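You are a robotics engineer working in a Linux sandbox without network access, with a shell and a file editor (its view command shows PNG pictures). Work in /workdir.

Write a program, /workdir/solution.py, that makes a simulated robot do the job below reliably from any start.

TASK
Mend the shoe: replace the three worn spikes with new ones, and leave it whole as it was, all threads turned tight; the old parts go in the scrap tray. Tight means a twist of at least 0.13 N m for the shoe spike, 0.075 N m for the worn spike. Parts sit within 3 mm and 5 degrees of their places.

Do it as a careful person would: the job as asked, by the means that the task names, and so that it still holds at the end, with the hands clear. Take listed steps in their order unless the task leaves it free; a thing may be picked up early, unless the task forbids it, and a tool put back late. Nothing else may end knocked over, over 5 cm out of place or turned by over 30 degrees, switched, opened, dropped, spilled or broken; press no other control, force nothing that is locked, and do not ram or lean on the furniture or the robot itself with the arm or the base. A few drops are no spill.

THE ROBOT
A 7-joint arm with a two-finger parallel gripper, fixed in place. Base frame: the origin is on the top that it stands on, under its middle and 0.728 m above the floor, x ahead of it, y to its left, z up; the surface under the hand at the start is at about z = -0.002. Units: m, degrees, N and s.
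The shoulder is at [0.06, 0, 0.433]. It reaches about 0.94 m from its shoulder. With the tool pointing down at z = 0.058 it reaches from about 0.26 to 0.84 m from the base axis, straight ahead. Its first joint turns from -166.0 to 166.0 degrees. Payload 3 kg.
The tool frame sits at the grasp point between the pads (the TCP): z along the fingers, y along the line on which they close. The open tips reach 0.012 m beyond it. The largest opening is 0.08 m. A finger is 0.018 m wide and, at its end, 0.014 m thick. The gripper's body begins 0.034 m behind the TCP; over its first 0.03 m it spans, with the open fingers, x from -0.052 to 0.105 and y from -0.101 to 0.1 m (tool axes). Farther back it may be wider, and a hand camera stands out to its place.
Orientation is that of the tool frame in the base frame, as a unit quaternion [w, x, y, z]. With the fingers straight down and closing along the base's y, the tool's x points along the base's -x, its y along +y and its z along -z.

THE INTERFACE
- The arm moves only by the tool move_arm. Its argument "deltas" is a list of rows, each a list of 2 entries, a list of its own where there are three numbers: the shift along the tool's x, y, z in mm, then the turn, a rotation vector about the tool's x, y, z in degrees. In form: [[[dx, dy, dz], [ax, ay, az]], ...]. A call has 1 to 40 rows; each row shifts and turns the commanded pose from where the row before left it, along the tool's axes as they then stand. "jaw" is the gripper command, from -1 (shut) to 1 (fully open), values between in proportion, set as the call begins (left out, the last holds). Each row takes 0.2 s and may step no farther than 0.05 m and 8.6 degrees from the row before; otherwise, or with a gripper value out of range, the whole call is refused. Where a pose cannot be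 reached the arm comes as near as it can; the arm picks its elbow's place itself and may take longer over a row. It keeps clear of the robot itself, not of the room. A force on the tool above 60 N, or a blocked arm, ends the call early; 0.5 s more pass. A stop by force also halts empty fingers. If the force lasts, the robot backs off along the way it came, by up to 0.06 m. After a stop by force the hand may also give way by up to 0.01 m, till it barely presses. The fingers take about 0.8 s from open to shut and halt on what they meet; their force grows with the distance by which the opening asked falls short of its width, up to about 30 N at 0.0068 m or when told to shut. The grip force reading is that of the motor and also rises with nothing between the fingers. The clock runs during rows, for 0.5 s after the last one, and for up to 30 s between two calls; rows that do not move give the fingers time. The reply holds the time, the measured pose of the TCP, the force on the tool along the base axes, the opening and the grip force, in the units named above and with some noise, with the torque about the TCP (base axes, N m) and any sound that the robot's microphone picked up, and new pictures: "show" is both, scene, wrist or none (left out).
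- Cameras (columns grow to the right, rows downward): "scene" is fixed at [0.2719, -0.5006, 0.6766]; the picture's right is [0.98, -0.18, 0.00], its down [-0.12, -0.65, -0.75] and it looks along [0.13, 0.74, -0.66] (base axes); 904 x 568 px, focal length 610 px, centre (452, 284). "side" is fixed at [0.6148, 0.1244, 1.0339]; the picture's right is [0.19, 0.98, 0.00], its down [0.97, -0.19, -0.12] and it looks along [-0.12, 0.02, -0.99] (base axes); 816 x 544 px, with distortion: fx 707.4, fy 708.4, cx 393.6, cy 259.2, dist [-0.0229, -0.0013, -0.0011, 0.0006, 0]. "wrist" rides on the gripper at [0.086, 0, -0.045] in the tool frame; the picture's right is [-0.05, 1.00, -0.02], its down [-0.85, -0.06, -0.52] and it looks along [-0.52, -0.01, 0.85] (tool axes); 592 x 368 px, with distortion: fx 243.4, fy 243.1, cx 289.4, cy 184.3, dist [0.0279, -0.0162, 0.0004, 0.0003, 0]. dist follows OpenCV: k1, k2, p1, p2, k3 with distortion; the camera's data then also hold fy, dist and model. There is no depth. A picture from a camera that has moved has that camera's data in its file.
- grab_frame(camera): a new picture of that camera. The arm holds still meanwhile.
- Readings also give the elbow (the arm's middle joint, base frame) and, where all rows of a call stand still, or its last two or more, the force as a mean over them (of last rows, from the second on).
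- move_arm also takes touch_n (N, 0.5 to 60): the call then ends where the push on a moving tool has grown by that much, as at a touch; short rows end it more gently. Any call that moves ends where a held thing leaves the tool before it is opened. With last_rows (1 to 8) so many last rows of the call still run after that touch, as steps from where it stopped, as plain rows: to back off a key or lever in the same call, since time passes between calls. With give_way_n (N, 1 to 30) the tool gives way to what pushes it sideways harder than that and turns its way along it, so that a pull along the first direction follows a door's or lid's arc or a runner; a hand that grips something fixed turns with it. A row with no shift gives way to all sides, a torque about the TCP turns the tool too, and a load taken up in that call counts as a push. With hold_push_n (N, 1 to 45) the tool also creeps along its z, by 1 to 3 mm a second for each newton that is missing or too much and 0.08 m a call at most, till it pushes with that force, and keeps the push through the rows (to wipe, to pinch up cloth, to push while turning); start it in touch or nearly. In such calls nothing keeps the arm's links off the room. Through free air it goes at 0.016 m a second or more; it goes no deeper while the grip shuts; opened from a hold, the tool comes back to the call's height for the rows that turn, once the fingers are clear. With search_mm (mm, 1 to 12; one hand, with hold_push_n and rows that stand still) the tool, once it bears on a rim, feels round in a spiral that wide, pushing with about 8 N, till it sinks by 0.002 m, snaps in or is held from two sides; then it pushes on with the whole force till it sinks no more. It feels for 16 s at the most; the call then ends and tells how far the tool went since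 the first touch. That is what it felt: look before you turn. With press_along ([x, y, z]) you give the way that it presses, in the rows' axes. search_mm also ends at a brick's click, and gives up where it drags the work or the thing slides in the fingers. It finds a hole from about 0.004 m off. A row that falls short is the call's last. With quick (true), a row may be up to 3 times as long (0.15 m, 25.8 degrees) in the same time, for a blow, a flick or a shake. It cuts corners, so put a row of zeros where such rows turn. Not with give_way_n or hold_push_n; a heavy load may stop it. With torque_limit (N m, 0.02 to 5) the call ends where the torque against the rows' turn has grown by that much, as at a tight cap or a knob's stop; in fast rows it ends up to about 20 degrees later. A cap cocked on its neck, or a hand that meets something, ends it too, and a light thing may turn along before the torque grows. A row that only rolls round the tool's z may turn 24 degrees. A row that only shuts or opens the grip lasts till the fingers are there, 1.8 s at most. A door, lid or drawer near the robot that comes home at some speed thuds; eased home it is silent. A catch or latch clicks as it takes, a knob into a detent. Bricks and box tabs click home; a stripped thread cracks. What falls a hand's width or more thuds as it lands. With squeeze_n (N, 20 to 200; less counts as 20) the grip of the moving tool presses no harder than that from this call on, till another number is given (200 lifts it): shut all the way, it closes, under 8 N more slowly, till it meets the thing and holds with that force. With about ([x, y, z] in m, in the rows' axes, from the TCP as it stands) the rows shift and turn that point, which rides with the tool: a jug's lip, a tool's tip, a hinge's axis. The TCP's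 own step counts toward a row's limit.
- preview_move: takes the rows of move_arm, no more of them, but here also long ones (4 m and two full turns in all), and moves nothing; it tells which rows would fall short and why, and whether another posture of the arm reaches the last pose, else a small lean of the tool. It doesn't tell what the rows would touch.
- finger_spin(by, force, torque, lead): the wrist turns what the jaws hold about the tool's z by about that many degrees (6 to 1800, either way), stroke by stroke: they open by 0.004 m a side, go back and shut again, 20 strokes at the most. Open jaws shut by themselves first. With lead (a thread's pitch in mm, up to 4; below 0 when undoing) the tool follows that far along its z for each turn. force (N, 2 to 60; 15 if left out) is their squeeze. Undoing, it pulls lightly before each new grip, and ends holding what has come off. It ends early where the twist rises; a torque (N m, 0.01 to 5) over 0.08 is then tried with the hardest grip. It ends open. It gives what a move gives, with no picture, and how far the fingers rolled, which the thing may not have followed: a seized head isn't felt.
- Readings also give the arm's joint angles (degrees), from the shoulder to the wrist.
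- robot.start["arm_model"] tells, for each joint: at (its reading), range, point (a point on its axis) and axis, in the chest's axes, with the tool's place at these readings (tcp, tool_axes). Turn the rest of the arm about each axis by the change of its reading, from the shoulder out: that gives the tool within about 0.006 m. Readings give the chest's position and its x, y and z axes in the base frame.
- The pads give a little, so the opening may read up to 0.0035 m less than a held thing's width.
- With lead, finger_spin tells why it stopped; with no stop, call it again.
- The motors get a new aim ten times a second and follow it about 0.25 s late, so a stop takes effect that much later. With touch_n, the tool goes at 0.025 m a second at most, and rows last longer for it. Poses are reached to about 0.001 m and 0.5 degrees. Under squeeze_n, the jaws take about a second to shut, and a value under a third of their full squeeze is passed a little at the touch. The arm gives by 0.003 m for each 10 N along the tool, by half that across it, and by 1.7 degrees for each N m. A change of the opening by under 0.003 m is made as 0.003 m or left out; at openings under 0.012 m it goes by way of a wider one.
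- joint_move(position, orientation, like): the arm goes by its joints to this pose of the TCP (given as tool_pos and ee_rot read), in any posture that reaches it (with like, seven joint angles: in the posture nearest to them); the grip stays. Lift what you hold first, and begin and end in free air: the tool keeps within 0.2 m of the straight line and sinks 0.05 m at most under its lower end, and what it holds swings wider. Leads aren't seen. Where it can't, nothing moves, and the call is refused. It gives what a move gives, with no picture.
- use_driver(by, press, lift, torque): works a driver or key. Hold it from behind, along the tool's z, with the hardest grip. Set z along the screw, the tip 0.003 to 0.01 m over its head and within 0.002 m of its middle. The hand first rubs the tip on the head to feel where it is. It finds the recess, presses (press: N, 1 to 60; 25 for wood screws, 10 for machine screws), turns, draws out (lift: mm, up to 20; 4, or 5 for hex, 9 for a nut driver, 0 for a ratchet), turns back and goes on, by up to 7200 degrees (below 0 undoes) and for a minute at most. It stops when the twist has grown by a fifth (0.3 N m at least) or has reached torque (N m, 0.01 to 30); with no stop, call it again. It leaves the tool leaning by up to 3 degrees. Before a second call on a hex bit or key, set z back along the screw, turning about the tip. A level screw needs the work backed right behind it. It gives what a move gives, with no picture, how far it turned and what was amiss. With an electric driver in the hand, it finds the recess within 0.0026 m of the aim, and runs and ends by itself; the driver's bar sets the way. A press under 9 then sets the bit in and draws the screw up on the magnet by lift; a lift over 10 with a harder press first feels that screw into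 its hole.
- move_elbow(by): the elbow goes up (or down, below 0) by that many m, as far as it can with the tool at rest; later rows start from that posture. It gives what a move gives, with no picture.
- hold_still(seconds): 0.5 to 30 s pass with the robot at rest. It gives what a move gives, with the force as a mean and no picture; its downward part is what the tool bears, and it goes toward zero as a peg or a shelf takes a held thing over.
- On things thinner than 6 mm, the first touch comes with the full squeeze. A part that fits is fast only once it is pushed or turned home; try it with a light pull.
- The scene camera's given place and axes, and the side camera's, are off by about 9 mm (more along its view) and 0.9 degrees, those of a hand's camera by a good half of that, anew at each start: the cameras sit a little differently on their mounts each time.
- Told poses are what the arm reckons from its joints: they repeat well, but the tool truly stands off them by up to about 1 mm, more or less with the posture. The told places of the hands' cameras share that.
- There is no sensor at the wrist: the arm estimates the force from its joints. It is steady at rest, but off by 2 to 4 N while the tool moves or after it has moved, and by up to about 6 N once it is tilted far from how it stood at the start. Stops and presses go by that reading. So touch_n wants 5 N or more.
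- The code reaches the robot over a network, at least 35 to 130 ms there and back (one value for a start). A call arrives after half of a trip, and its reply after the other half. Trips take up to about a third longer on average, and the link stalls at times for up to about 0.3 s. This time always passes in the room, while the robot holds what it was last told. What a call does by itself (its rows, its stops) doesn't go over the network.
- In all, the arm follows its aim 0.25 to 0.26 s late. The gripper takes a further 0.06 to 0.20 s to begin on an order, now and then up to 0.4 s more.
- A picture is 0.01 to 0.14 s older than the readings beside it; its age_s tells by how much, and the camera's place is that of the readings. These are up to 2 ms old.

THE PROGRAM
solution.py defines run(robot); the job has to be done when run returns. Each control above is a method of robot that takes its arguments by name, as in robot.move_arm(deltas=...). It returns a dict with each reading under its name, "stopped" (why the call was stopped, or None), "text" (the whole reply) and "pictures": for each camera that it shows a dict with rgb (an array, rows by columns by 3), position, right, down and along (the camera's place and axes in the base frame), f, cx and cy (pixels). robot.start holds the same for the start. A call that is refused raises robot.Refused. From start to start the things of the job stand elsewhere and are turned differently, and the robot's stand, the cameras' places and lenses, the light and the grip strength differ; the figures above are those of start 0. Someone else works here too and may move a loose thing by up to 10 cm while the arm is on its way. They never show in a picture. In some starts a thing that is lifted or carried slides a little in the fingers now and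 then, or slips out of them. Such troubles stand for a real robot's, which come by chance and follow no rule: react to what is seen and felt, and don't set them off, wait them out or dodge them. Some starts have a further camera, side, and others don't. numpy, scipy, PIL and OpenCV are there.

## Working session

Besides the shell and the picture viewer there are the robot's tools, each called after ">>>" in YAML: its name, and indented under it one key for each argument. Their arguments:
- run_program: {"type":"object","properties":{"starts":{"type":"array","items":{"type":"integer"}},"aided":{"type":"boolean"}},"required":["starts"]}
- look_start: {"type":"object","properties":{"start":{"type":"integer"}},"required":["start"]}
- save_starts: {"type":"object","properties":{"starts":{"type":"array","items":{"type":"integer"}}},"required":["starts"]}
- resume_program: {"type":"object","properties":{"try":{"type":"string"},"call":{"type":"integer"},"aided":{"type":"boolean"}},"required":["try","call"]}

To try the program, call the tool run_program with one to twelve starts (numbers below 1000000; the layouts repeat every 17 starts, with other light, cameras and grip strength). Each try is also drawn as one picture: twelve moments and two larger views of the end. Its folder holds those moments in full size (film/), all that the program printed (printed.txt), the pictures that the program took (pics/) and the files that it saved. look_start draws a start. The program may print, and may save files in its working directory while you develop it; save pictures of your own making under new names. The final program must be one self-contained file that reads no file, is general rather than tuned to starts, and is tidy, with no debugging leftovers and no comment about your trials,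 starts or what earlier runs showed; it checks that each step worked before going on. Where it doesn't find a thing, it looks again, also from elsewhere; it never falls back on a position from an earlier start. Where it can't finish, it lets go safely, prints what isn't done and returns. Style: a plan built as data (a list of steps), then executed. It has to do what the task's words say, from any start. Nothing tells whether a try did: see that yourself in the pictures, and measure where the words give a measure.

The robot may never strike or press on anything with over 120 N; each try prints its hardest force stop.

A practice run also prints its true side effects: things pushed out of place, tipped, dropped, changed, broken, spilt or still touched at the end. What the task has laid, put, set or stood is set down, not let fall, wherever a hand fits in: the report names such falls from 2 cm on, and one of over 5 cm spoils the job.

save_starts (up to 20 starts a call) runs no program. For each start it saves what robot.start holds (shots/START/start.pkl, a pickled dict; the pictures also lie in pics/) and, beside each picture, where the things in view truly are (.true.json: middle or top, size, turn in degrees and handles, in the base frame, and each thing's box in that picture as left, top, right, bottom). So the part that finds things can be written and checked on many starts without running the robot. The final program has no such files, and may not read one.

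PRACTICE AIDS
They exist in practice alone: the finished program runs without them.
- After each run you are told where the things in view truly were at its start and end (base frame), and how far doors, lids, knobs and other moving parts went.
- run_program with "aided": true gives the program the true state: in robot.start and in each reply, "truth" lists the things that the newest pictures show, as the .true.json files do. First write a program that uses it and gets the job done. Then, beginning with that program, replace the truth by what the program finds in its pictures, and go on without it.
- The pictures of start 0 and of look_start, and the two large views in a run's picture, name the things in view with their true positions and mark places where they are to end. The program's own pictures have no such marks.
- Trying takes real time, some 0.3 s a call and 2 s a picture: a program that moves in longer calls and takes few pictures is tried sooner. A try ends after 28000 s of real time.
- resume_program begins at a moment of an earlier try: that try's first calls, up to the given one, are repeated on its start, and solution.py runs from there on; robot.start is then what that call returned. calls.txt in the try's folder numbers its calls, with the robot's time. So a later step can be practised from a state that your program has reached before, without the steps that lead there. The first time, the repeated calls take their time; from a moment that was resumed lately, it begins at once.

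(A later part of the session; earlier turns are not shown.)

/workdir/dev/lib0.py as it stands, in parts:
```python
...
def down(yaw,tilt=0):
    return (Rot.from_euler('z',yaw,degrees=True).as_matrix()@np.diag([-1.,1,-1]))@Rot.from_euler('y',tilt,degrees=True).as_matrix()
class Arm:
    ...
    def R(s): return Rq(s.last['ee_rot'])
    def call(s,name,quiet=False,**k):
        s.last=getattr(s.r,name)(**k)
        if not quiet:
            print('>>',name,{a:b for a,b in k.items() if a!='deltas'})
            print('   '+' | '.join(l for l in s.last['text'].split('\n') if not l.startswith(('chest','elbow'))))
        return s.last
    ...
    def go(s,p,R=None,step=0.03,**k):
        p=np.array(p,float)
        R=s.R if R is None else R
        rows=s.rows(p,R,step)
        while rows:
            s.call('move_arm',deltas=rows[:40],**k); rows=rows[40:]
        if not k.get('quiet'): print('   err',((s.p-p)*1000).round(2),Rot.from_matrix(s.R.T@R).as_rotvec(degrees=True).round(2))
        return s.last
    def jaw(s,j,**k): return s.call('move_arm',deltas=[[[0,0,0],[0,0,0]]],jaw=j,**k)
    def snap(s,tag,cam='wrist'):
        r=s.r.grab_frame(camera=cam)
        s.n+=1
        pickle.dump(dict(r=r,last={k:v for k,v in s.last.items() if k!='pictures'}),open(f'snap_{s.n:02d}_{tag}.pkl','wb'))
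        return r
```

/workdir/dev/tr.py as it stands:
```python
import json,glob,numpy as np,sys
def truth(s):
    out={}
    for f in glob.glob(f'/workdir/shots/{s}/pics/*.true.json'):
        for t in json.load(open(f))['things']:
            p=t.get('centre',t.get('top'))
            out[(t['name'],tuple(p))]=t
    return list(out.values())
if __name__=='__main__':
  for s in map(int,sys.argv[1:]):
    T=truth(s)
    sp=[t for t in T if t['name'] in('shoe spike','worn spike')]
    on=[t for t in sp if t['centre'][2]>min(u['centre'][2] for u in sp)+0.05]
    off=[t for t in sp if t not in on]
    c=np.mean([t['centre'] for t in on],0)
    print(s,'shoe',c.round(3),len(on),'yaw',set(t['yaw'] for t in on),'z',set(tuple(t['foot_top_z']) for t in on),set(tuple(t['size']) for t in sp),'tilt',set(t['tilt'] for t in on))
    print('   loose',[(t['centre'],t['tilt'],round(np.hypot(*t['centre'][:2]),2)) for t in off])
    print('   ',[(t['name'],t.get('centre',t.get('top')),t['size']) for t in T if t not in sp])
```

```bash
cd /workdir; cat > dev/mont.py <<'E'
import sys,glob,cv2,numpy as np
# mont.py out ncols scale files...
out,nc,sc=sys.argv[1],int(sys.argv[2]),float(sys.argv[3])
ims=[]
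for f in sys.argv[4:]:
    im=cv2.imread(f); im=cv2.resize(im,None,fx=sc,fy=sc,interpolation=cv2.INTER_AREA if sc<1 else cv2.INTER_CUBIC)
    if ims: im=cv2.resize(im,ims[0].shape[1::-1])
    cv2.putText(im,f.split('/')[-1][:-4],(3,14),0,0.5,(0,255,0),1); ims.append(im)
while len(ims)%nc: ims.append(ims[0]*0)
cv2.imwrite(out,np.vstack([np.hstack(ims[i:i+nc]) for i in range(0,len(ims),nc)]))
E
python3 dev/mont.py view/m.png 3 1 runs/002_start0/pics/0{02,04,06,09,12,15,17,19}_wrist.png runs/002_start0/pics/020_scene.png
```

```text
(no output)
```

View /workdir/view/m.png

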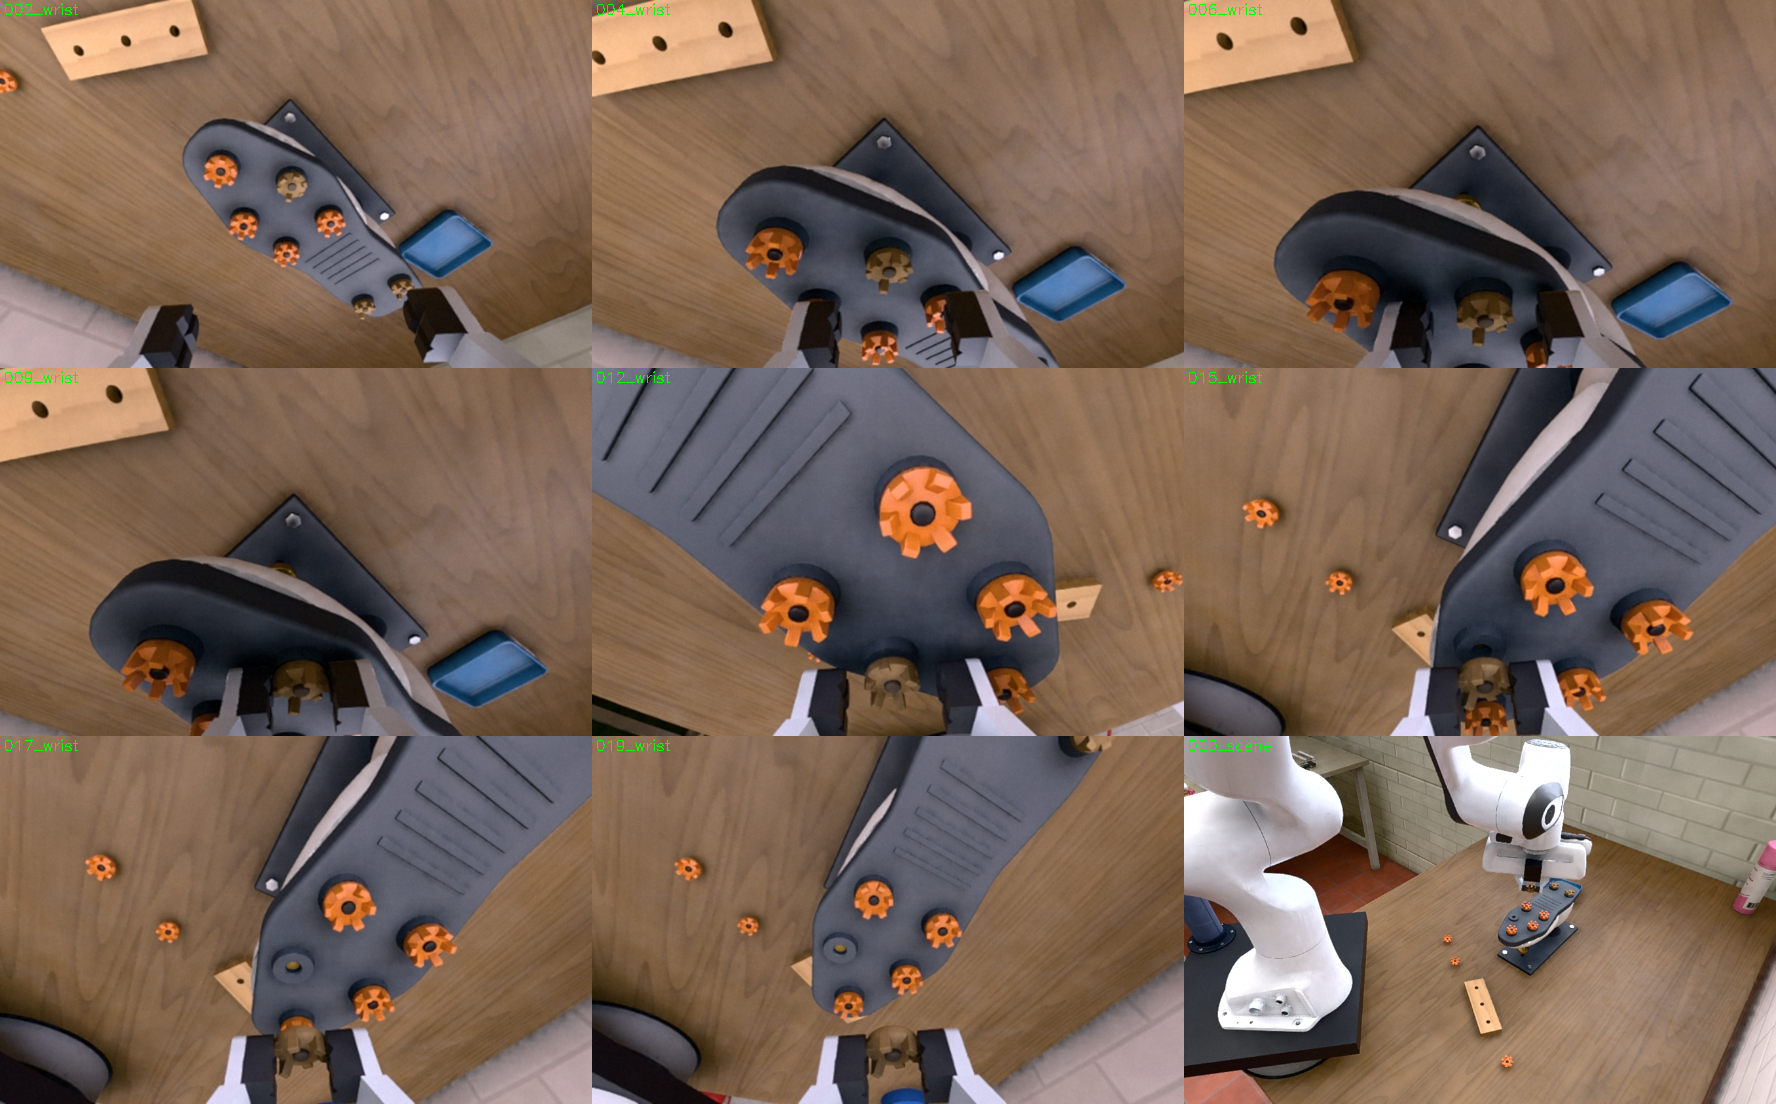

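```bash
cd /workdir; cat dev/lib0.py > solution.py; cat >> solution.py <<'E'
def near(r,c,name='shoe spike'):
    t=min([t for t in r['truth'] if t['name']==name],key=lambda t:np.linalg.norm(np.array(t['centre'])-c))
    return t
def run(robot):
    a=Arm(robot)
    T=robot.start['truth']
    c=np.array([0.403,-0.151,0.004])
    pic=robot.start['pictures']['wrist']
    cp=a.R.T@(pic['position']-a.p); ca=a.R.T@pic['along']
    for yaw,off in ((0,[0.085,0,0.025]),(0,[0.05,0,0.016]),(0,[0.0,0,0.016]),(0,[-0.04,0,0.016]),(-30,[0,0,0.016])):
        a.go(c+off+[0,0,0.03],down(yaw),quiet=True)
        a.go(c+off,down(yaw),quiet=True)
        a.snap('view')
    # low camera
    for tilt in (-20,):
        a.go(c+[0,0,0.05],down(0,tilt),quiet=True)
        a.go(c+[0.01,0,0.018],down(0,tilt),touch_n=6)
        r=a.snap('low'); print(r['pictures']['wrist']['position'])
    a.go(c+[0,0,0.25],down(0),quiet=True)
    s=np.array([0.456,0.077,0.126])
    a.go(s+[0,0,0.1],down(0),jaw=-0.1,quiet=True)
    for dz in (0.009,0.014,0.018,0.021):
        a.go(s+[0,0,dz],down(0),quiet=True,touch_n=6)
        for yaw in (0,10,20,30,40,50,60):
            a.go(s+[0,0,dz],down(yaw),quiet=True)
            r=a.call('move_arm',deltas=[[[0,0,0],[0,0,0]]]*5,jaw=-1,quiet=True)
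            print(dz,yaw,r['finger_gap'],r['grip_force'],r['wrist_torque'],r['force'])
            a.jaw(-0.1,quiet=True)
    a.go(s+[0,0,0.04],down(0),quiet=True)
    a.jaw(-1)
    a.go(s+[0,0,0.01],down(0),touch_n=6,step=0.001)
    a.go(s+[0,0,0.04],down(0),quiet=True)
    q=np.array([0.565,0.168,0.126])
    a.go(q+[0,0,0.04],down(0),quiet=True)
    a.go(q+[0,0,0.015],down(0),quiet=True)
    a.go(q+[0,0,-0.01],down(0),touch_n=6,step=0.001)
    a.go(q+[0,0,0.04],down(0),quiet=True)
    r=a.snap('end'); print(near(r,s))
E
```

```text
(no output)
```

>>> run_program:
  starts: [0]
  aided: true

```text
start 0: the program ran to its end; ended at 163 s after 117 calls; force stops 0; side effects: none; picture: runs/003_start0/film.png
truly, at the start (base frame, m): shoe spike middle [0.456, 0.077, 0.126], turned -140.0 degrees; shoe spike middle [0.403, -0.151, 0.004], turned 35.0 degrees; shoe spike middle [0.503, 0.085, 0.126], turned -140.0 degrees; shoe spike middle [0.507, 0.15, 0.126], turned -140.0 degrees; shoe spike middle [0.536, 0.115, 0.126], turned -140.0 degrees; shoe spike middle [0.329, 0.197, 0.004], turned -67.0 degrees; shoe spike middle [0.339, 0.119, 0.004], turned -105.0 degrees; worn spike middle [0.593, 0.22, 0.126], turned -140.0 degrees; worn spike middle [0.471, 0.123, 0.126], turned -140.0 degrees; worn spike middle [0.621, 0.187, 0.126], turned -140.0 degrees; spike scrap top [0.669, 0.345, 0.001], turned -130.0 degrees; spike block middle [0.379, -0.016, 0.004], turned -84.0 degrees
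truly, at the end (base frame, m): shoe spike middle [0.456, 0.077, 0.126], turned -139.0 degrees; shoe spike middle [0.403, -0.151, 0.004], turned 35.0 degrees; shoe spike middle [0.503, 0.085, 0.126], turned -140.0 degrees; shoe spike middle [0.507, 0.15, 0.126], turned -140.0 degrees; shoe spike middle [0.536, 0.115, 0.126], turned -140.0 degrees; shoe spike middle [0.329, 0.197, 0.004], turned -67.0 degrees; shoe spike middle [0.339, 0.119, 0.004], turned -105.0 degrees; worn spike middle [0.593, 0.22, 0.126], turned -140.0 degrees; worn spike middle [0.471, 0.123, 0.126], turned -140.0 degrees; worn spike middle [0.621, 0.187, 0.126], turned -140.0 degrees; spike scrap top [0.669, 0.345, 0.001], turned -130.0 degrees; scrap tray middle [0.669, 0.345, 0.007], turned -130.0 degrees; spike block middle [0.379, -0.016, 0.004], turned -84.0 degrees
-0.13, 0.06, -0.05] [-1.0, 2.9, 2.5]
0.014 50 0.0186 29.6 [-0.19, 0.14, 0.03] [0.8, 1.4, -0.2]
0.014 60 0.0186 30.0 [-0.2, 0.34, -0.09] [0.8, 3.6, -1.1]
0.018 0 0.0 22.9 [-0.09, -0.02, -0.02] [0.0, 1.6, 3.2]
0.018 10 0.0 23.2 [-0.14, 0.15, -0.17] [1.2, 0.8, 0.9]
0.018 20 0.0 23.3 [-0.28, 0.18, -0.05] [-0.5, 2.7, 4.0]
0.018 30 0.0186 30.2 [-0.13, 0.26, -0.14] [1.0, 4.1, 1.2]
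0.018 40 0.0 22.8 [-0.24, 0.13, 0.0] [1.1, 2.1, 3.1]
0.018 50 0.0 23.0 [-0.31, 0.11, -0.13] [0.4, 1.5, 3.2]
0.018 60 0.0 23.2 [-0.53, 0.01, -0.16] [0.8, 4.4, 1.9]
0.021 0 0.0 23.6 [-0.13, 0.12, -0.03] [0.9, 2.0, 0.7]
0.021 10 0.0 23.2 [-0.25, 0.3, -0.13] [2.4, 2.8, 0.3]
0.021 20 0.0 23.6 [-0.07, 0.0, -0.09] [0.4, 1.3, -0.5]
0.021 30 0.0 22.6 [-0.27, 0.22, -0.08] [1.7, 2.4, -0.5]
0.021 40 0.0 23.6 [-0.15, 0.4, -0.03] [3.5, 1.8, 0.8]
0.021 50 0.0 23.7 [-0.05, 0.13, 0.02] [1.3, 1.2, 0.1]
0.021 60 0.0 24.2 [-0.39, 0.02, -0.01] [0.2, 3.3, 1.4]
>> move_arm {'jaw': -1}
   clock: 150.7 | tool_pos: [0.4554, 0.0773, 0.1653] | ee_rot: [0.003, -0.001, 1.0, 0.002] | force: [2.1, 2.0, 0.0] | mean force: [1.99, 1.88, 0.08] | wrist_torque: [-0.15, 0.35, -0.03] | finger_gap: 0.0 | grip_force: 23.9 | joint angles: [49.3, 14.5, -31.9, 153.6, 29.9, 15.7, -10.8] | joints allow a turn about the tool's z of: [150.0, -270.0]
>> move_arm {'touch_n': 6}
   clock: 155.9 | tool_pos: [0.4555, 0.0775, 0.1444] | ee_rot: [0.002, -0.001, 1.0, -0.002] | force: [1.3, 1.4, 2.8] | wrist_torque: [-0.22, 0.33, 0.0] | finger_gap: 0.0 | grip_force: 22.9 | joint angles: [45.0, 18.7, -26.1, 152.0, 35.8, 13.4, -15.1] | joints allow a turn about the tool's z of: [160.0, -270.0] | stopped in row 23: the force on the tool changed by as much as was asked; the commanded pose now lies on the row's line, as far along as the tool got
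   err [-0.5  0.5  8.4] [-0.23  0.23  0.11]
>> move_arm {'touch_n': 6}
   clock: 162.2 | tool_pos: [0.5649, 0.168, 0.1312] | ee_rot: [0.004, 0.0, 1.0, -0.001] | force: [1.8, 0.8, 2.5] | wrist_torque: [-0.07, 0.29, -0.01] | finger_gap: 0.0 | grip_force: 23.2 | joint angles: [46.9, 33.4, -24.9, 127.6, 32.7, 24.7, -4.5] | joints allow a turn about the tool's z of: [140.0, -270.0] | stopped in row 13: the force on the tool changed by as much as was asked; the commanded pose now lies on the row's line, as far along as the tool got
   err [-0.1  0.  15.2] [-0.11  0.46  0.  ]
{'name': 'shoe spike', 'centre': [0.456, 0.077, 0.126], 'size': [0.02, 0.02, 0.013], 'yaw': -139.0, 'tilt': 0, 'foot_top_z': [0.119, 0.132]}
```

```bash
cd /workdir; head -18 runs/003_start0/printed.txt | cut -c1-300; python3 - <<'E'
import pickle,glob,cv2,numpy as np
ims=[]
for f in sorted(glob.glob('/workdir/runs/003_start0/snap_0[1-6]*')):
    p=pickle.load(open(f,'rb'))['r']['pictures']['wrist']
    d=np.array([0.403,-0.151,0.008])-p['position']
    z=d@p['along'];u=p['cx']+p['f']*(d@p['right'])/z;v=p['cy']+p['f']*(d@p['down'])/z
    print(p['position'],z,u,v)
    c=cv2.getRectSubPix(p['rgb'][...,::-1].copy(),(130,130),(float(u),float(v)))
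    ims.append(cv2.resize(c,None,fx=4,fy=4,interpolation=cv2.INTER_CUBIC))
cv2.imwrite('/workdir/view/m.png',np.vstack([np.hstack(ims[:3]),np.hstack(ims[3:])]))
E
```

```text
>> move_arm {'touch_n': 6}
   clock: 18.4 | tool_pos: [0.412, -0.1511, 0.0216] | ee_rot: [0.173, 0.0, 0.985, 0.002] | force: [0.4, 2.6, 1.9] | wrist_torque: [-0.2, 0.18, -0.1] | finger_gap: 0.08 | grip_force: 0.2 | joint angles: [18.7, 46.4, -29.5, 139.4, 136.2, 30.6, -135.4] | joints allow a turn about the tool's z of: [310.
   err [-1.  -0.1 -0.4] [ 0.23 -0.08 -0.04]
[ 0.3163 -0.1527  0.0363]
0.009 0 0.0212 29.9 [-0.02, 0.08, 0.03] [-0.1, 2.1, 2.4]
0.009 10 0.0204 29.8 [-0.11, 0.14, -0.13] [1.6, 3.7, 2.5]
0.009 20 0.0198 30.5 [-0.06, 0.15, -0.07] [1.2, 3.6, 1.5]
0.009 30 0.0208 30.0 [-0.23, 0.27, -0.08] [1.0, 3.6, 1.1]
0.009 40 0.0212 30.1 [-0.24, 0.2, -0.09] [-0.8, 3.2, 1.8]
0.009 50 0.021 30.8 [-0.11, 0.2, -0.12] [1.3, 1.2, 1.4]
0.009 60 0.0198 30.1 [-0.12, 0.39, 0.03] [0.7, 1.9, -0.1]
0.014 0 0.0186 29.7 [0.0, 0.02, -0.01] [-2.0, 0.7, 0.6]
0.014 10 0.019 29.7 [-0.13, 0.2, -0.11] [1.1, 4.5, 0.2]
0.014 20 0.0184 29.9 [-0.11, 0.23, -0.03] [1.3, 3.9, -0.3]
0.014 30 0.0186 30.1 [-0.13, 0.14, 0.13] [0.8, 1.7, 0.2]
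0.014 40 0.0188 30.0 [-0.13, 0.06, -0.05] [-1.0, 2.9, 2.5]
0.014 50 0.0186 29.6 [-0.19, 0.14, 0.03] [0.8, 1.4, -0.2]
0.014 60 0.0186 30.0 [-0.2, 0.34, -0.09] [0.8, 3.6, -1.1]
[ 0.4023 -0.1519  0.0762] 0.05868603000000002 286.6140033667297 40.14457183421695
[ 0.368  -0.1529  0.0668] 0.06840799000000002 298.23431686854127 182.0326593574816
[ 0.3183 -0.1528  0.066 ] 0.09350045000000001 303.11342841665464 293.86094549277567
[ 0.2774 -0.1528  0.066 ] 0.11456024000000004 305.3599187292205 348.4080268686588
[ 0.3284 -0.1099  0.0663] 0.09386694 303.2164795187741 294.7301633567687
[ 0.3163 -0.1527  0.0363] 0.08526900000000001 301.6450161488935 276.03216177039724
```

View /workdir/view/m.png

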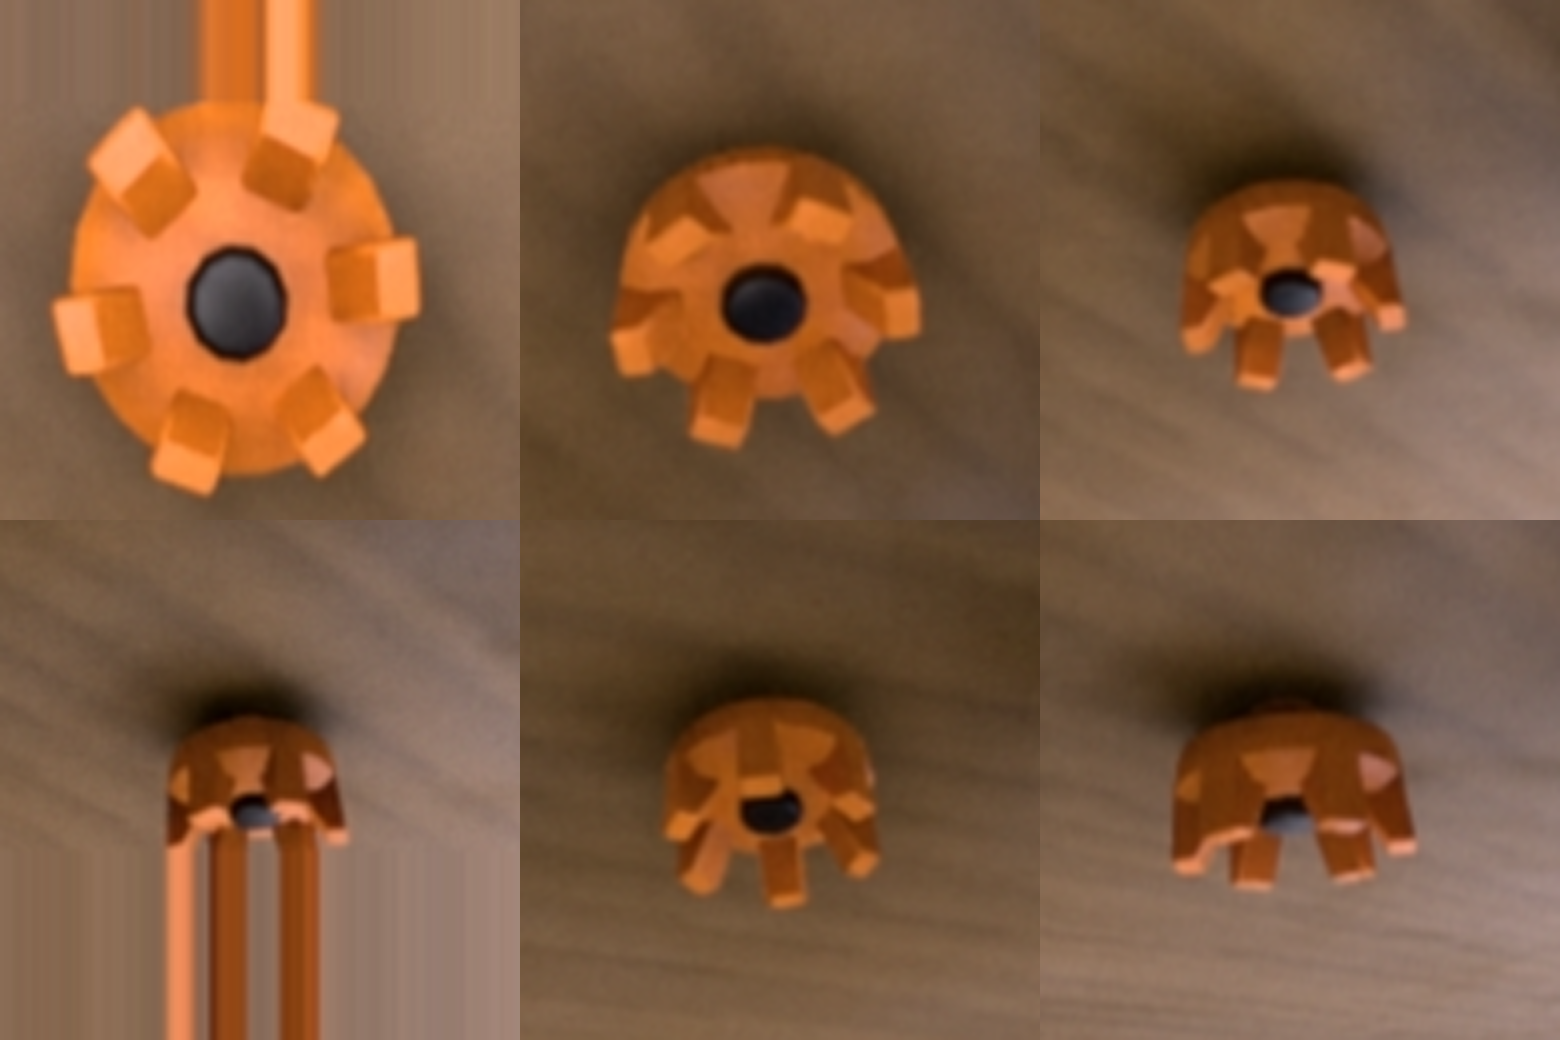

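```bash
cd /workdir; sed -i "s/if not l.startswith(('chest','elbow'))/if not l.startswith(('chest','elbow','joints allow','force:'))/" dev/lib0.py; cat >> dev/lib0.py <<'E'
def near(r,c,name='shoe spike'):
    t=min([t for t in r['truth'] if t['name']==name],key=lambda t:np.linalg.norm(np.array(t['centre'])-c))
    return {k:t[k] for k in('centre','yaw','tilt','foot_top_z')}
def pad():
    print(('.'*99+'\n')*0+' '*3000)
E
cat dev/lib0.py > solution.py; cat >> solution.py <<'E'
def run(robot):
    a=Arm(robot)
    s=np.array([0.471,0.123,0.126])
    a.go(s+[0,0,0.05],down(0),jaw=-0.1,quiet=True)
    a.go(s+[0,0,0.0115],down(0),quiet=True)
    for i in range(10):
        r=a.call('finger_spin',by=-120,lead=-1.0,force=30)
        print(near(a.snap('u'),s,'worn spike'))
        if r['stopped'] and 'come off' in r['stopped']: break
        a.go(a.p,down(0),quiet=True)
    a.go(a.p+[0,0,0.05],down(0),quiet=True)
    t=np.array([0.669,0.345,0.001])
    a.go(t+[0,0,0.2],down(0),quiet=True)
    a.go(t+[0,0,0.2],down(130),quiet=True)
    a.go(t+[0,0,0.04],down(130),quiet=True)
    a.go(t+[0,0,0.01],down(130),touch_n=6,step=0.002)
    a.jaw(-0.1,quiet=True)
    a.go(t+[0,0,0.22],down(130),quiet=True)
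    c=np.array([0.403,-0.151,0.004])
    a.go(c+[0,0,0.22],down(0),quiet=True)
    a.go(c+[0,0,0.04],down(0),quiet=True)
    a.go(c+[0,0,0.0115],down(0),quiet=True)
    a.jaw(-1)
    a.go(c+[0,0,0.22],down(0),quiet=True)
    a.go(s+[0,0,0.1],down(0),quiet=True)
    a.go(s+[0,0,0.022],down(0))
    print(near(a.snap('u'),s))
    a.go(s+[0,0,0.005],down(0),touch_n=6,step=0.001)
    print(near(a.snap('u'),s))
    for i in range(10):
        r=a.call('finger_spin',by=120,lead=1.0,force=30,torque=0.16)
        print(near(a.snap('u'),s))
        if r['stopped']: break
        a.go(a.p,down(0),quiet=True)
    for tq in (0.16,0.2,0.25,0.3,0.4,0.5,0.8):
        a.go(s+[0,0,0.0115],down(0),quiet=True)
        r=a.call('finger_spin',by=120,lead=1.0,force=30,torque=tq)
        print(near(a.snap('u'),s))
    a.go(a.p+[0,0,0.05],quiet=True)
    pad()
E
```

```text
(no output)
```

>>> run_program:
  starts: [0]
  aided: true

```text
start 0: the program ran to its end; ended at 230 s after 63 calls; force stops 0; side effects: none; picture: runs/004_start0/film.png
truly, at the start (base frame, m): shoe spike middle [0.456, 0.077, 0.126], turned -140.0 degrees; shoe spike middle [0.403, -0.151, 0.004], turned 35.0 degrees; shoe spike middle [0.503, 0.085, 0.126], turned -140.0 degrees; shoe spike middle [0.507, 0.15, 0.126], turned -140.0 degrees; shoe spike middle [0.536, 0.115, 0.126], turned -140.0 degrees; shoe spike middle [0.329, 0.197, 0.004], turned -67.0 degrees; shoe spike middle [0.339, 0.119, 0.004], turned -105.0 degrees; worn spike middle [0.593, 0.22, 0.126], turned -140.0 degrees; worn spike middle [0.471, 0.123, 0.126], turned -140.0 degrees; worn spike middle [0.621, 0.187, 0.126], turned -140.0 degrees; spike scrap top [0.669, 0.345, 0.001], turned -130.0 degrees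; spike block middle [0.379, -0.016, 0.004], turned -84.0 degrees
truly, at the end (base frame, m): shoe spike middle [0.456, 0.077, 0.126], turned -140.0 degrees; shoe spike middle [0.471, 0.123, 0.126], turned 6.0 degrees; shoe spike middle [0.503, 0.085, 0.126], turned -140.0 degrees; shoe spike middle [0.507, 0.15, 0.126], turned -140.0 degrees; shoe spike middle [0.536, 0.115, 0.126], turned -140.0 degrees; shoe spike middle [0.329, 0.197, 0.004], turned -67.0 degrees; shoe spike middle [0.339, 0.119, 0.004], turned -105.0 degrees; worn spike middle [0.593, 0.22, 0.126], turned -140.0 degrees; worn spike middle [0.67, 0.345, 0.008], turned -6.0 degrees; worn spike middle [0.621, 0.187, 0.126], turned -140.0 degrees; spike scrap top [0.669, 0.345, 0.001], turned -130.0 degrees; spike block middle [0.379, -0.016, 0.004], turned -84.0 degrees; scrap tray middle [0.669, 0.345, 0.007], turned -130.0 degrees
```

```bash
cd /workdir; cat runs/004_start0/printed.txt | sed 's/| joint angles[^|]*//; s/  */ /g'
```

```text
>> finger_spin {'by': -120, 'lead': -1.0, 'force': 30}
 clock: 13.1 | tool_pos: [0.4714, 0.1223, 0.1391] | ee_rot: [0.002, 0.868, -0.497, 0.001] | mean force: [1.32, 1.23, 0.42] | wrist_torque: [-0.09, 0.22, 0.0] | finger_gap: 0.0296 | grip_force: 0.1 | fingers rolled: -120.0 | strokes: 2
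{'centre': [0.471, 0.123, 0.127], 'yaw': -18.0, 'tilt': 0, 'foot_top_z': [0.12, 0.133]}
>> finger_spin {'by': -120, 'lead': -1.0, 'force': 30}
 clock: 27.2 | tool_pos: [0.4705, 0.1239, 0.1404] | ee_rot: [0.001, 0.866, -0.5, 0.002] | mean force: [2.0, 1.97, -0.44] | wrist_torque: [-0.17, 0.31, 0.0] | finger_gap: 0.0296 | grip_force: 0.1 | fingers rolled: -120.0 | strokes: 2
{'centre': [0.471, 0.123, 0.128], 'yaw': 103.0, 'tilt': 0, 'foot_top_z': [0.121, 0.134]}
>> finger_spin {'by': -120, 'lead': -1.0, 'force': 30}
 clock: 41.0 | tool_pos: [0.4711, 0.1226, 0.1413] | ee_rot: [0.001, 0.867, -0.498, 0.002] | mean force: [1.62, 1.75, 0.76] | wrist_torque: [-0.19, 0.17, -0.11] | finger_gap: 0.0296 | grip_force: 0.0 | fingers rolled: -120.0 | strokes: 2
{'centre': [0.471, 0.123, 0.129], 'yaw': -136.0, 'tilt': 0, 'foot_top_z': [0.122, 0.135]}
>> finger_spin {'by': -120, 'lead': -1.0, 'force': 30}
 clock: 53.0 | tool_pos: [0.4712, 0.123, 0.1466] | ee_rot: [0.001, 0.866, -0.501, 0.001] | wrist_torque: [-0.13, 0.09, 0.0] | finger_gap: 0.0186 | grip_force: 30.0 | fingers rolled: -120.0 | strokes: 2 | stopped: it has come off its thread and is still held
{'centre': [0.471, 0.123, 0.134], 'yaw': -16.0, 'tilt': 1, 'foot_top_z': [0.127, 0.14]}
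>> move_arm {'touch_n': 6}
 clock: 68.4 | tool_pos: [0.6698, 0.3454, 0.0204] | ee_rot: [0.001, 0.906, -0.424, 0.0] | wrist_torque: [-0.42, 0.31, 0.01] | finger_gap: 0.0186 | grip_force: 29.7 | stopped in row 13: the force on the tool changed by as much as was asked; the commanded pose now lies on the row's line, as far along as the tool got
 err [0.8 0.4 9.4] [ 0.1 -0.05 -0.16]
>> move_arm {'jaw': -1}
 clock: 79.4 | tool_pos: [0.4029, -0.1512, 0.0152] | ee_rot: [0.003, 0.0, 1.0, -0.001] | mean force: [1.88, 3.24, 2.64] | wrist_torque: [-0.42, 0.3, -0.01] | finger_gap: 0.0192 | grip_force: 30.1 
>> move_arm {}
 clock: 85.2 | tool_pos: [0.4717, 0.1223, 0.1475] | ee_rot: [0.002, 0.003, 1.0, -0.001] | wrist_torque: [-0.19, 0.25, -0.01] | finger_gap: 0.0192 | grip_force: 29.7 
 err [ 0.7 -0.7 -0.5] [-0.11 0.23 -0.34]
{'centre': [0.471, 0.123, 0.136], 'yaw': 35.0, 'tilt': 0, 'foot_top_z': [0.13, 0.143]}
>> move_arm {'touch_n': 6}
 clock: 87.6 | tool_pos: [0.4713, 0.123, 0.1404] | ee_rot: [0.002, 0.002, 1.0, -0.001] | wrist_torque: [-0.16, 0.27, -0.05] | finger_gap: 0.019 | grip_force: 30.1 | stopped in row 9: the force on the tool changed by as much as was asked; the commanded pose now lies on the row's line, as far along as the tool got
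 err [0.3 0. 9.4] [-0.11 0.23 -0.23]
{'centre': [0.471, 0.123, 0.129], 'yaw': 35.0, 'tilt': 0, 'foot_top_z': [0.123, 0.135]}
>> finger_spin {'by': 120, 'lead': 1.0, 'force': 30, 'torque': 0.16}
 clock: 95.3 | tool_pos: [0.4709, 0.1219, 0.1394] | ee_rot: [0.0, 0.866, 0.501, 0.001] | mean force: [2.18, 2.51, 0.91] | wrist_torque: [-0.31, 0.22, 0.04] | finger_gap: 0.031 | grip_force: 0.0 | fingers rolled: 120.0 | strokes: 2
{'centre': [0.471, 0.123, 0.128], 'yaw': -84.0, 'tilt': 0, 'foot_top_z': [0.121, 0.134]}
>> finger_spin {'by': 120, 'lead': 1.0, 'force': 30, 'torque': 0.16}
 clock: 106.8 | tool_pos: [0.4714, 0.123, 0.1392] | ee_rot: [-0.001, 0.866, 0.499, -0.002] | mean force: [1.34, 2.03, 0.67] | wrist_torque: [-0.26, 0.12, -0.02] | finger_gap: 0.031 | grip_force: 0.0 | fingers rolled: 120.0 | strokes: 2
{'centre': [0.471, 0.123, 0.127], 'yaw': 156.0, 'tilt': 0, 'foot_top_z': [0.12, 0.133]}
>> finger_spin {'by': 120, 'lead': 1.0, 'force': 30, 'torque': 0.16}
 clock: 118.4 | tool_pos: [0.471, 0.1229, 0.1386] | ee_rot: [0.001, 0.866, 0.501, 0.0] | mean force: [2.09, 1.93, 1.01] | wrist_torque: [-0.23, 0.26, -0.09] | finger_gap: 0.0294 | grip_force: 0.1 | fingers rolled: 120.0 | strokes: 2
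{'centre': [0.471, 0.123, 0.126], 'yaw': 37.0, 'tilt': 0, 'foot_top_z': [0.119, 0.132]}
>> finger_spin {'by': 120, 'lead': 1.0, 'force': 30, 'torque': 0.16}
 clock: 134.2 | tool_pos: [0.4708, 0.1232, 0.1385] | ee_rot: [0.001, 0.278, 0.961, 0.0] | mean force: [0.94, 2.61, -0.35] | wrist_torque: [-0.38, 0.12, -0.05] | finger_gap: 0.0296 | grip_force: 0.1 | fingers rolled: 22.0 | strokes: 2 | stopped: the twist at the wrist rose to the torque asked for
{'centre': [0.471, 0.123, 0.126], 'yaw': 9.0, 'tilt': 0, 'foot_top_z': [0.119, 0.132]}
>> finger_spin {'by': 120, 'lead': 1.0, 'force': 30, 'torque': 0.16}
 clock: 147.6 | tool_pos: [0.4709, 0.123, 0.1371] | ee_rot: [0.001, 0.078, 0.997, -0.001] | mean force: [0.79, 0.48, 0.12] | wrist_torque: [-0.02, 0.24, 0.0] | finger_gap: 0.0298 | grip_force: 0.1 | fingers rolled: 2.0 | strokes: 2 | stopped: the twist at the wrist rose to the torque asked for
{'centre': [0.471, 0.123, 0.126], 'yaw': 7.0, 'tilt': 0, 'foot_top_z': [0.119, 0.132]}
>> finger_spin {'by': 120, 'lead': 1.0, 'force': 30, 'torque': 0.2}
 clock: 159.5 | tool_pos: [0.4708, 0.123, 0.1374] | ee_rot: [0.0, 0.066, 0.998, 0.0] | mean force: [1.93, 0.48, 1.17] | wrist_torque: [-0.12, 0.13, -0.01] | finger_gap: 0.0308 | grip_force: 0.0 | fingers rolled: 2.0 | strokes: 2 | stopped: the twist at the wrist rose to the torque asked for
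{'centre': [0.471, 0.123, 0.126], 'yaw': 8.0, 'tilt': 0, 'foot_top_z': [0.119, 0.132]}
>> finger_spin {'by': 120, 'lead': 1.0, 'force': 30, 'torque': 0.25}
 clock: 171.5 | tool_pos: [0.4708, 0.1231, 0.1371] | ee_rot: [0.001, 0.077, 0.997, 0.0] | mean force: [1.04, 2.33, 0.95] | wrist_torque: [-0.27, 0.17, 0.01] | finger_gap: 0.0298 | grip_force: 0.0 | fingers rolled: 2.0 | strokes: 2 | stopped: the twist at the wrist rose to the torque asked for
{'centre': [0.471, 0.123, 0.126], 'yaw': 9.0, 'tilt': 0, 'foot_top_z': [0.119, 0.132]}
>> finger_spin {'by': 120, 'lead': 1.0, 'force': 30, 'torque': 0.3}
 clock: 184.4 | tool_pos: [0.4705, 0.1231, 0.1374] | ee_rot: [0.001, 0.111, 0.994, 0.0] | mean force: [1.75, 1.39, 0.25] | wrist_torque: [-0.14, 0.23, 0.0] | finger_gap: 0.0298 | grip_force: 0.0 | fingers rolled: 2.0 | strokes: 2 | stopped: the twist at the wrist rose to the torque asked for
{'centre': [0.471, 0.123, 0.126], 'yaw': 10.0, 'tilt': 0, 'foot_top_z': [0.119, 0.132]}
>> finger_spin {'by': 120, 'lead': 1.0, 'force': 30, 'torque': 0.4}
 clock: 197.2 | tool_pos: [0.4719, 0.1228, 0.1372] | ee_rot: [0.001, 0.144, 0.99, -0.005] | mean force: [1.97, 2.4, -0.36] | wrist_torque: [-0.22, 0.27, 0.01] | finger_gap: 0.0302 | grip_force: 0.0 | fingers rolled: 18.0 | strokes: 2 | stopped: the twist at the wrist rose to the torque asked for
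{'centre': [0.471, 0.123, 0.126], 'yaw': 9.0, 'tilt': 0, 'foot_top_z': [0.119, 0.132]}
>> finger_spin {'by': 120, 'lead': 1.0, 'force': 30, 'torque': 0.5}
 clock: 215.5 | tool_pos: [0.4709, 0.1228, 0.1374] | ee_rot: [-0.003, 0.878, 0.479, -0.001] | mean force: [4.14, 3.13, 0.48] | wrist_torque: [-0.32, 0.55, -0.01] | finger_gap: 0.0298 | grip_force: 0.1 | fingers rolled: 120.0 | strokes: 3
{'centre': [0.471, 0.123, 0.126], 'yaw': 6.0, 'tilt': 0, 'foot_top_z': [0.119, 0.132]}
>> finger_spin {'by': 120, 'lead': 1.0, 'force': 30, 'torque': 0.8}
 clock: 228.5 | tool_pos: [0.4718, 0.1222, 0.1376] | ee_rot: [0.001, 0.866, 0.499, -0.002] | mean force: [2.2, 1.44, 0.4] | wrist_torque: [-0.18, 0.27, 0.09] | finger_gap: 0.031 | grip_force: 0.1 | fingers rolled: 120.0 | strokes: 2
{'centre': [0.471, 0.123, 0.126], 'yaw': 6.0, 'tilt': 0, 'foot_top_z': [0.119, 0.132]}
 
```

```bash
cd /workdir; cat runs/004_start0/calls.txt | sed -n 24,45p | tr '\n' ';'; cat dev/lib0.py > solution.py; cat >> solution.py <<'E'
def run(robot):
    a=Arm(robot)
    a.call('hold_still',seconds=0.5,quiet=True)
    s=np.array([0.471,0.123,0.126])
    print(robot.preview_move(deltas=[[[0,0,-100],[0,0,0]],[[-600,0,0],[0,0,0]]]))
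    print(robot.preview_move(deltas=[[[0,0,-100],[0,0,0]],[[0,0,0],[0,0,90]]]))
    for off in (6,4,3,2.5,2,1.5,1,0.5,0):
      for d in ([1,0,0],[0,1,0]):
        o=np.array(d)*off/1000
        a.go(a.p+[0,0,0.008],down(0),quiet=True,step=0.004)
        a.go(s+o+[0,0,0.022],down(0),quiet=True)
        r=a.go(s+o+[0,0,0.005],down(0),touch_n=6,step=0.001,quiet=True)
        print(off,d,((a.p-s)*1000).round(1),r['force'],near(a.snap('u'),s))
    r=a.call('finger_spin',by=720,lead=3.0,force=30,torque=0.2)
    print(near(a.snap('u'),s))
    def probe(s,name):
        a.go(a.p+[0,0,0.03],quiet=True)
        a.go(s+[0,0,0.04],down(0),quiet=True)
        for tq in (0.04,0.06,0.08,0.1,0.13,0.16,0.2,0.25,0.3):
            a.go(s+[0,0,0.0115],down(0),quiet=True)
            a.jaw(-1,quiet=True)
            R0=a.R
            r=a.call('move_arm',deltas=[[[0,0,0],[0,0,-0.5]]]*24,torque_limit=tq,quiet=True)
            t=near(a.snap('u'),s,name)
            print('undo',name,tq,Rot.from_matrix(R0.T@a.R).as_rotvec(degrees=True).round(1),t['yaw'],r['stopped'])
            a.jaw(-0.2,quiet=True)
            if not r['stopped']: break
    probe(s,'shoe spike')
    probe(np.array([0.536, 0.115, 0.126]),'shoe spike')
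    probe(np.array([0.593, 0.22, 0.126]),'worn spike')
    a.go(a.p+[0,0,0.15],quiet=True,jaw=1)
    for yaw,tilt in ((-10,0),(80,0),(-100,0)):
        a.go([0.33,-0.15,0.36],down(yaw,tilt),quiet=True)
        a.snap('hand','scene')
    q=Rot.from_matrix(down(20)).as_quat()
    a.call('joint_move',position=[0.4,0.1,0.3],orientation=[q[3],*q[:3]],like=[15,0,0,150,0,30,0])
    a.call('joint_move',position=[0.4,0.1,0.3],orientation=[q[3],*q[:3]],like=[-30,20,40,150,-40,30,0])
    a.call('move_elbow',by=0.1)
    pad()
E
python3 - <<'E'
import sys; sys.path.insert(0,'/workdir/dev')
from tr import *
for s in range(17):
    T=truth(s)
    sp=[t for t in T if t['name'] in('shoe spike','worn spike')]
    on=[t for t in sp if t['centre'][2]>0.05]; off=[t for t in sp if t not in on]
    c=np.mean([t['centre'] for t in on],0); y=np.radians(on[0]['yaw']); R=np.array([[np.cos(y),np.sin(y)],[-np.sin(y),np.cos(y)]])
    f=lambda p:R@(np.array(p[:2])-c[:2])
    H=on[0]['foot_top_z'][1]-off[0]['foot_top_z'][0]; k=H/0.1455
    P=np.array(sorted([f(t['centre'])/k*1000 for t in on],key=lambda p:(round(p[0]/20),p[1]))).round().astype(int)
    print(s,round(k,3),P.ravel().tolist() if s<5 else '','loose',[(f(t['centre'])*100).round().astype(int).tolist() for t in off],'tray',[(f(t['top'])*100).round().tolist() for t in T if 'top' in t],'base',(f([0,0])*100).round())
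E
```

```text
24 79.4 s move_arm;25 81.4 s move_arm;26 84.0 s move_arm;27 85.2 s move_arm;28 85.2 s grab_frame;29 87.6 s move_arm;30 87.7 s grab_frame;31 95.3 s finger_spin;32 95.4 s grab_frame;33 99.0 s move_arm;34 106.8 s finger_spin;35 106.8 s grab_frame;36 110.6 s move_arm;37 118.4 s finger_spin;38 118.5 s grab_frame;39 122.1 s move_arm;40 134.2 s finger_spin;41 134.3 s grab_frame;42 135.9 s move_arm;43 147.6 s finger_spin;44 147.7 s grab_frame;45 148.7 s move_arm;0 0.921 [-113, -23, -114, 24, 7, -25, 7, 25, 56, -27, 56, 26, 100, 0] loose [[28, 14], [11, -17], [16, -11]] tray [[-24.0, -7.0]] base [ 49. -23.]
1 1.162 [-113, -24, -113, 23, 7, -25, 7, 25, 56, -27, 56, 27, 100, 0] loose [[-11, -26], [11, -15], [11, 22]] tray [[-32.0, 2.0]] base [-48. -38.]
2 0.969 [-113, -24, -113, 22, 7, -25, 7, 25, 56, -27, 55, 27, 100, 1] loose [[24, 19], [-12, -25], [13, -8]] tray [[-20.0, 9.0]] base [-46. -30.]
3 1.024 [-114, -24, -114, 23, 8, -25, 7, 26, 57, -27, 56, 27, 101, 0] loose [[-3, -19], [26, 12], [8, 21]] tray [[-28.0, 7.0]] base [-48. -23.]
4 1.093 [-113, -23, -113, 24, 7, -25, 8, 25, 55, -27, 56, 27, 101, -1] loose [[2, 12], [29, -16], [31, 3]] tray [[-31.0, -7.0]] base [ 45. -39.]
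5 1.134  loose [[2, 11], [-1, -20], [18, 15]] tray [[-17.0, -16.0]] base [ 50. -24.]
6 1.072  loose [[18, -10], [23, -11], [18, 3]] tray [[-26.0, -3.0]] base [50.  7.]
7 1.052  loose [[20, 24], [2, -14], [0, 25]] tray [[-29.0, -2.0]] base [ 45. -22.]
8 0.99  loose [[-4, -8], [29, -11], [32, 8]] tray [[-28.0, -8.0]] base [ 46. -36.]
9 1.058  loose [[13, 11], [13, -18], [-5, 10]] tray [[-32.0, 4.0]] base [49.  3.]
10 1.024  loose [[-12, 17], [28, 15], [11, -8]] tray [[-28.0, 4.0]] base [ 35. -33.]
11 1.162  loose [[37, -9], [32, 1], [34, 10]] tray [[-31.0, 8.0]] base [-36. -39.]
12 1.038  loose [[34, 7], [12, -14], [35, -9]] tray [[-4.0, -17.0]] base [-39. -33.]
13 1.072  loose [[23, 11], [1, 12], [6, 17]] tray [[-31.0, 3.0]] base [-48. -37.]
14 0.976  loose [[-17, -24], [16, -2], [10, 9]] tray [[-30.0, -1.0]] base [50.  7.]
15 0.955  loose [[24, 7], [4, -13], [28, -7]] tray [[-8.0, -14.0]] base [-35. -27.]
16 1.065  loose [[28, 13], [18, 7], [30, 1]] tray [[-34.0, 2.0]] base [ 45. -22.]
```

>>> resume_program:
  try: "004_start0"
  call: 27
  aided: true

```text
start 0: the program ran to its end; ended at 306 s after 163 calls; force stops 0; side effects: spike was turned back after it was tightened; picture: runs/005_start0/film.png
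truly, at the start (base frame, m): shoe spike middle [0.456, 0.077, 0.126], turned -140.0 degrees; shoe spike middle [0.403, -0.151, 0.004], turned 35.0 degrees; shoe spike middle [0.503, 0.085, 0.126], turned -140.0 degrees; shoe spike middle [0.507, 0.15, 0.126], turned -140.0 degrees; shoe spike middle [0.536, 0.115, 0.126], turned -140.0 degrees; shoe spike middle [0.329, 0.197, 0.004], turned -67.0 degrees; shoe spike middle [0.339, 0.119, 0.004], turned -105.0 degrees; worn spike middle [0.593, 0.22, 0.126], turned -140.0 degrees; worn spike middle [0.471, 0.123, 0.126], turned -140.0 degrees; worn spike middle [0.621, 0.187, 0.126], turned -140.0 degrees; spike scrap top [0.669, 0.345, 0.001], turned -130.0 degrees; spike block middle [0.379, -0.016, 0.004], turned -84.0 degrees
truly, at the end (base frame, m): shoe spike middle [0.456, 0.077, 0.126], turned -140.0 degrees; shoe spike middle [0.471, 0.123, 0.126], turned 42.0 degrees; shoe spike middle [0.503, 0.085, 0.126], turned -140.0 degrees; shoe spike middle [0.507, 0.15, 0.126], turned -140.0 degrees; shoe spike middle [0.536, 0.115, 0.126], turned -127.0 degrees; shoe spike middle [0.329, 0.197, 0.004], turned -67.0 degrees; shoe spike middle [0.339, 0.119, 0.004], turned -105.0 degrees; worn spike middle [0.593, 0.22, 0.126], turned -128.0 degrees; worn spike middle [0.67, 0.345, 0.008], turned -6.0 degrees; worn spike middle [0.621, 0.187, 0.126], turned -140.0 degrees; spike scrap top [0.669, 0.345, 0.001], turned -130.0 degrees; spike block middle [0.379, -0.016, 0.004], turned -84.0 degrees
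```

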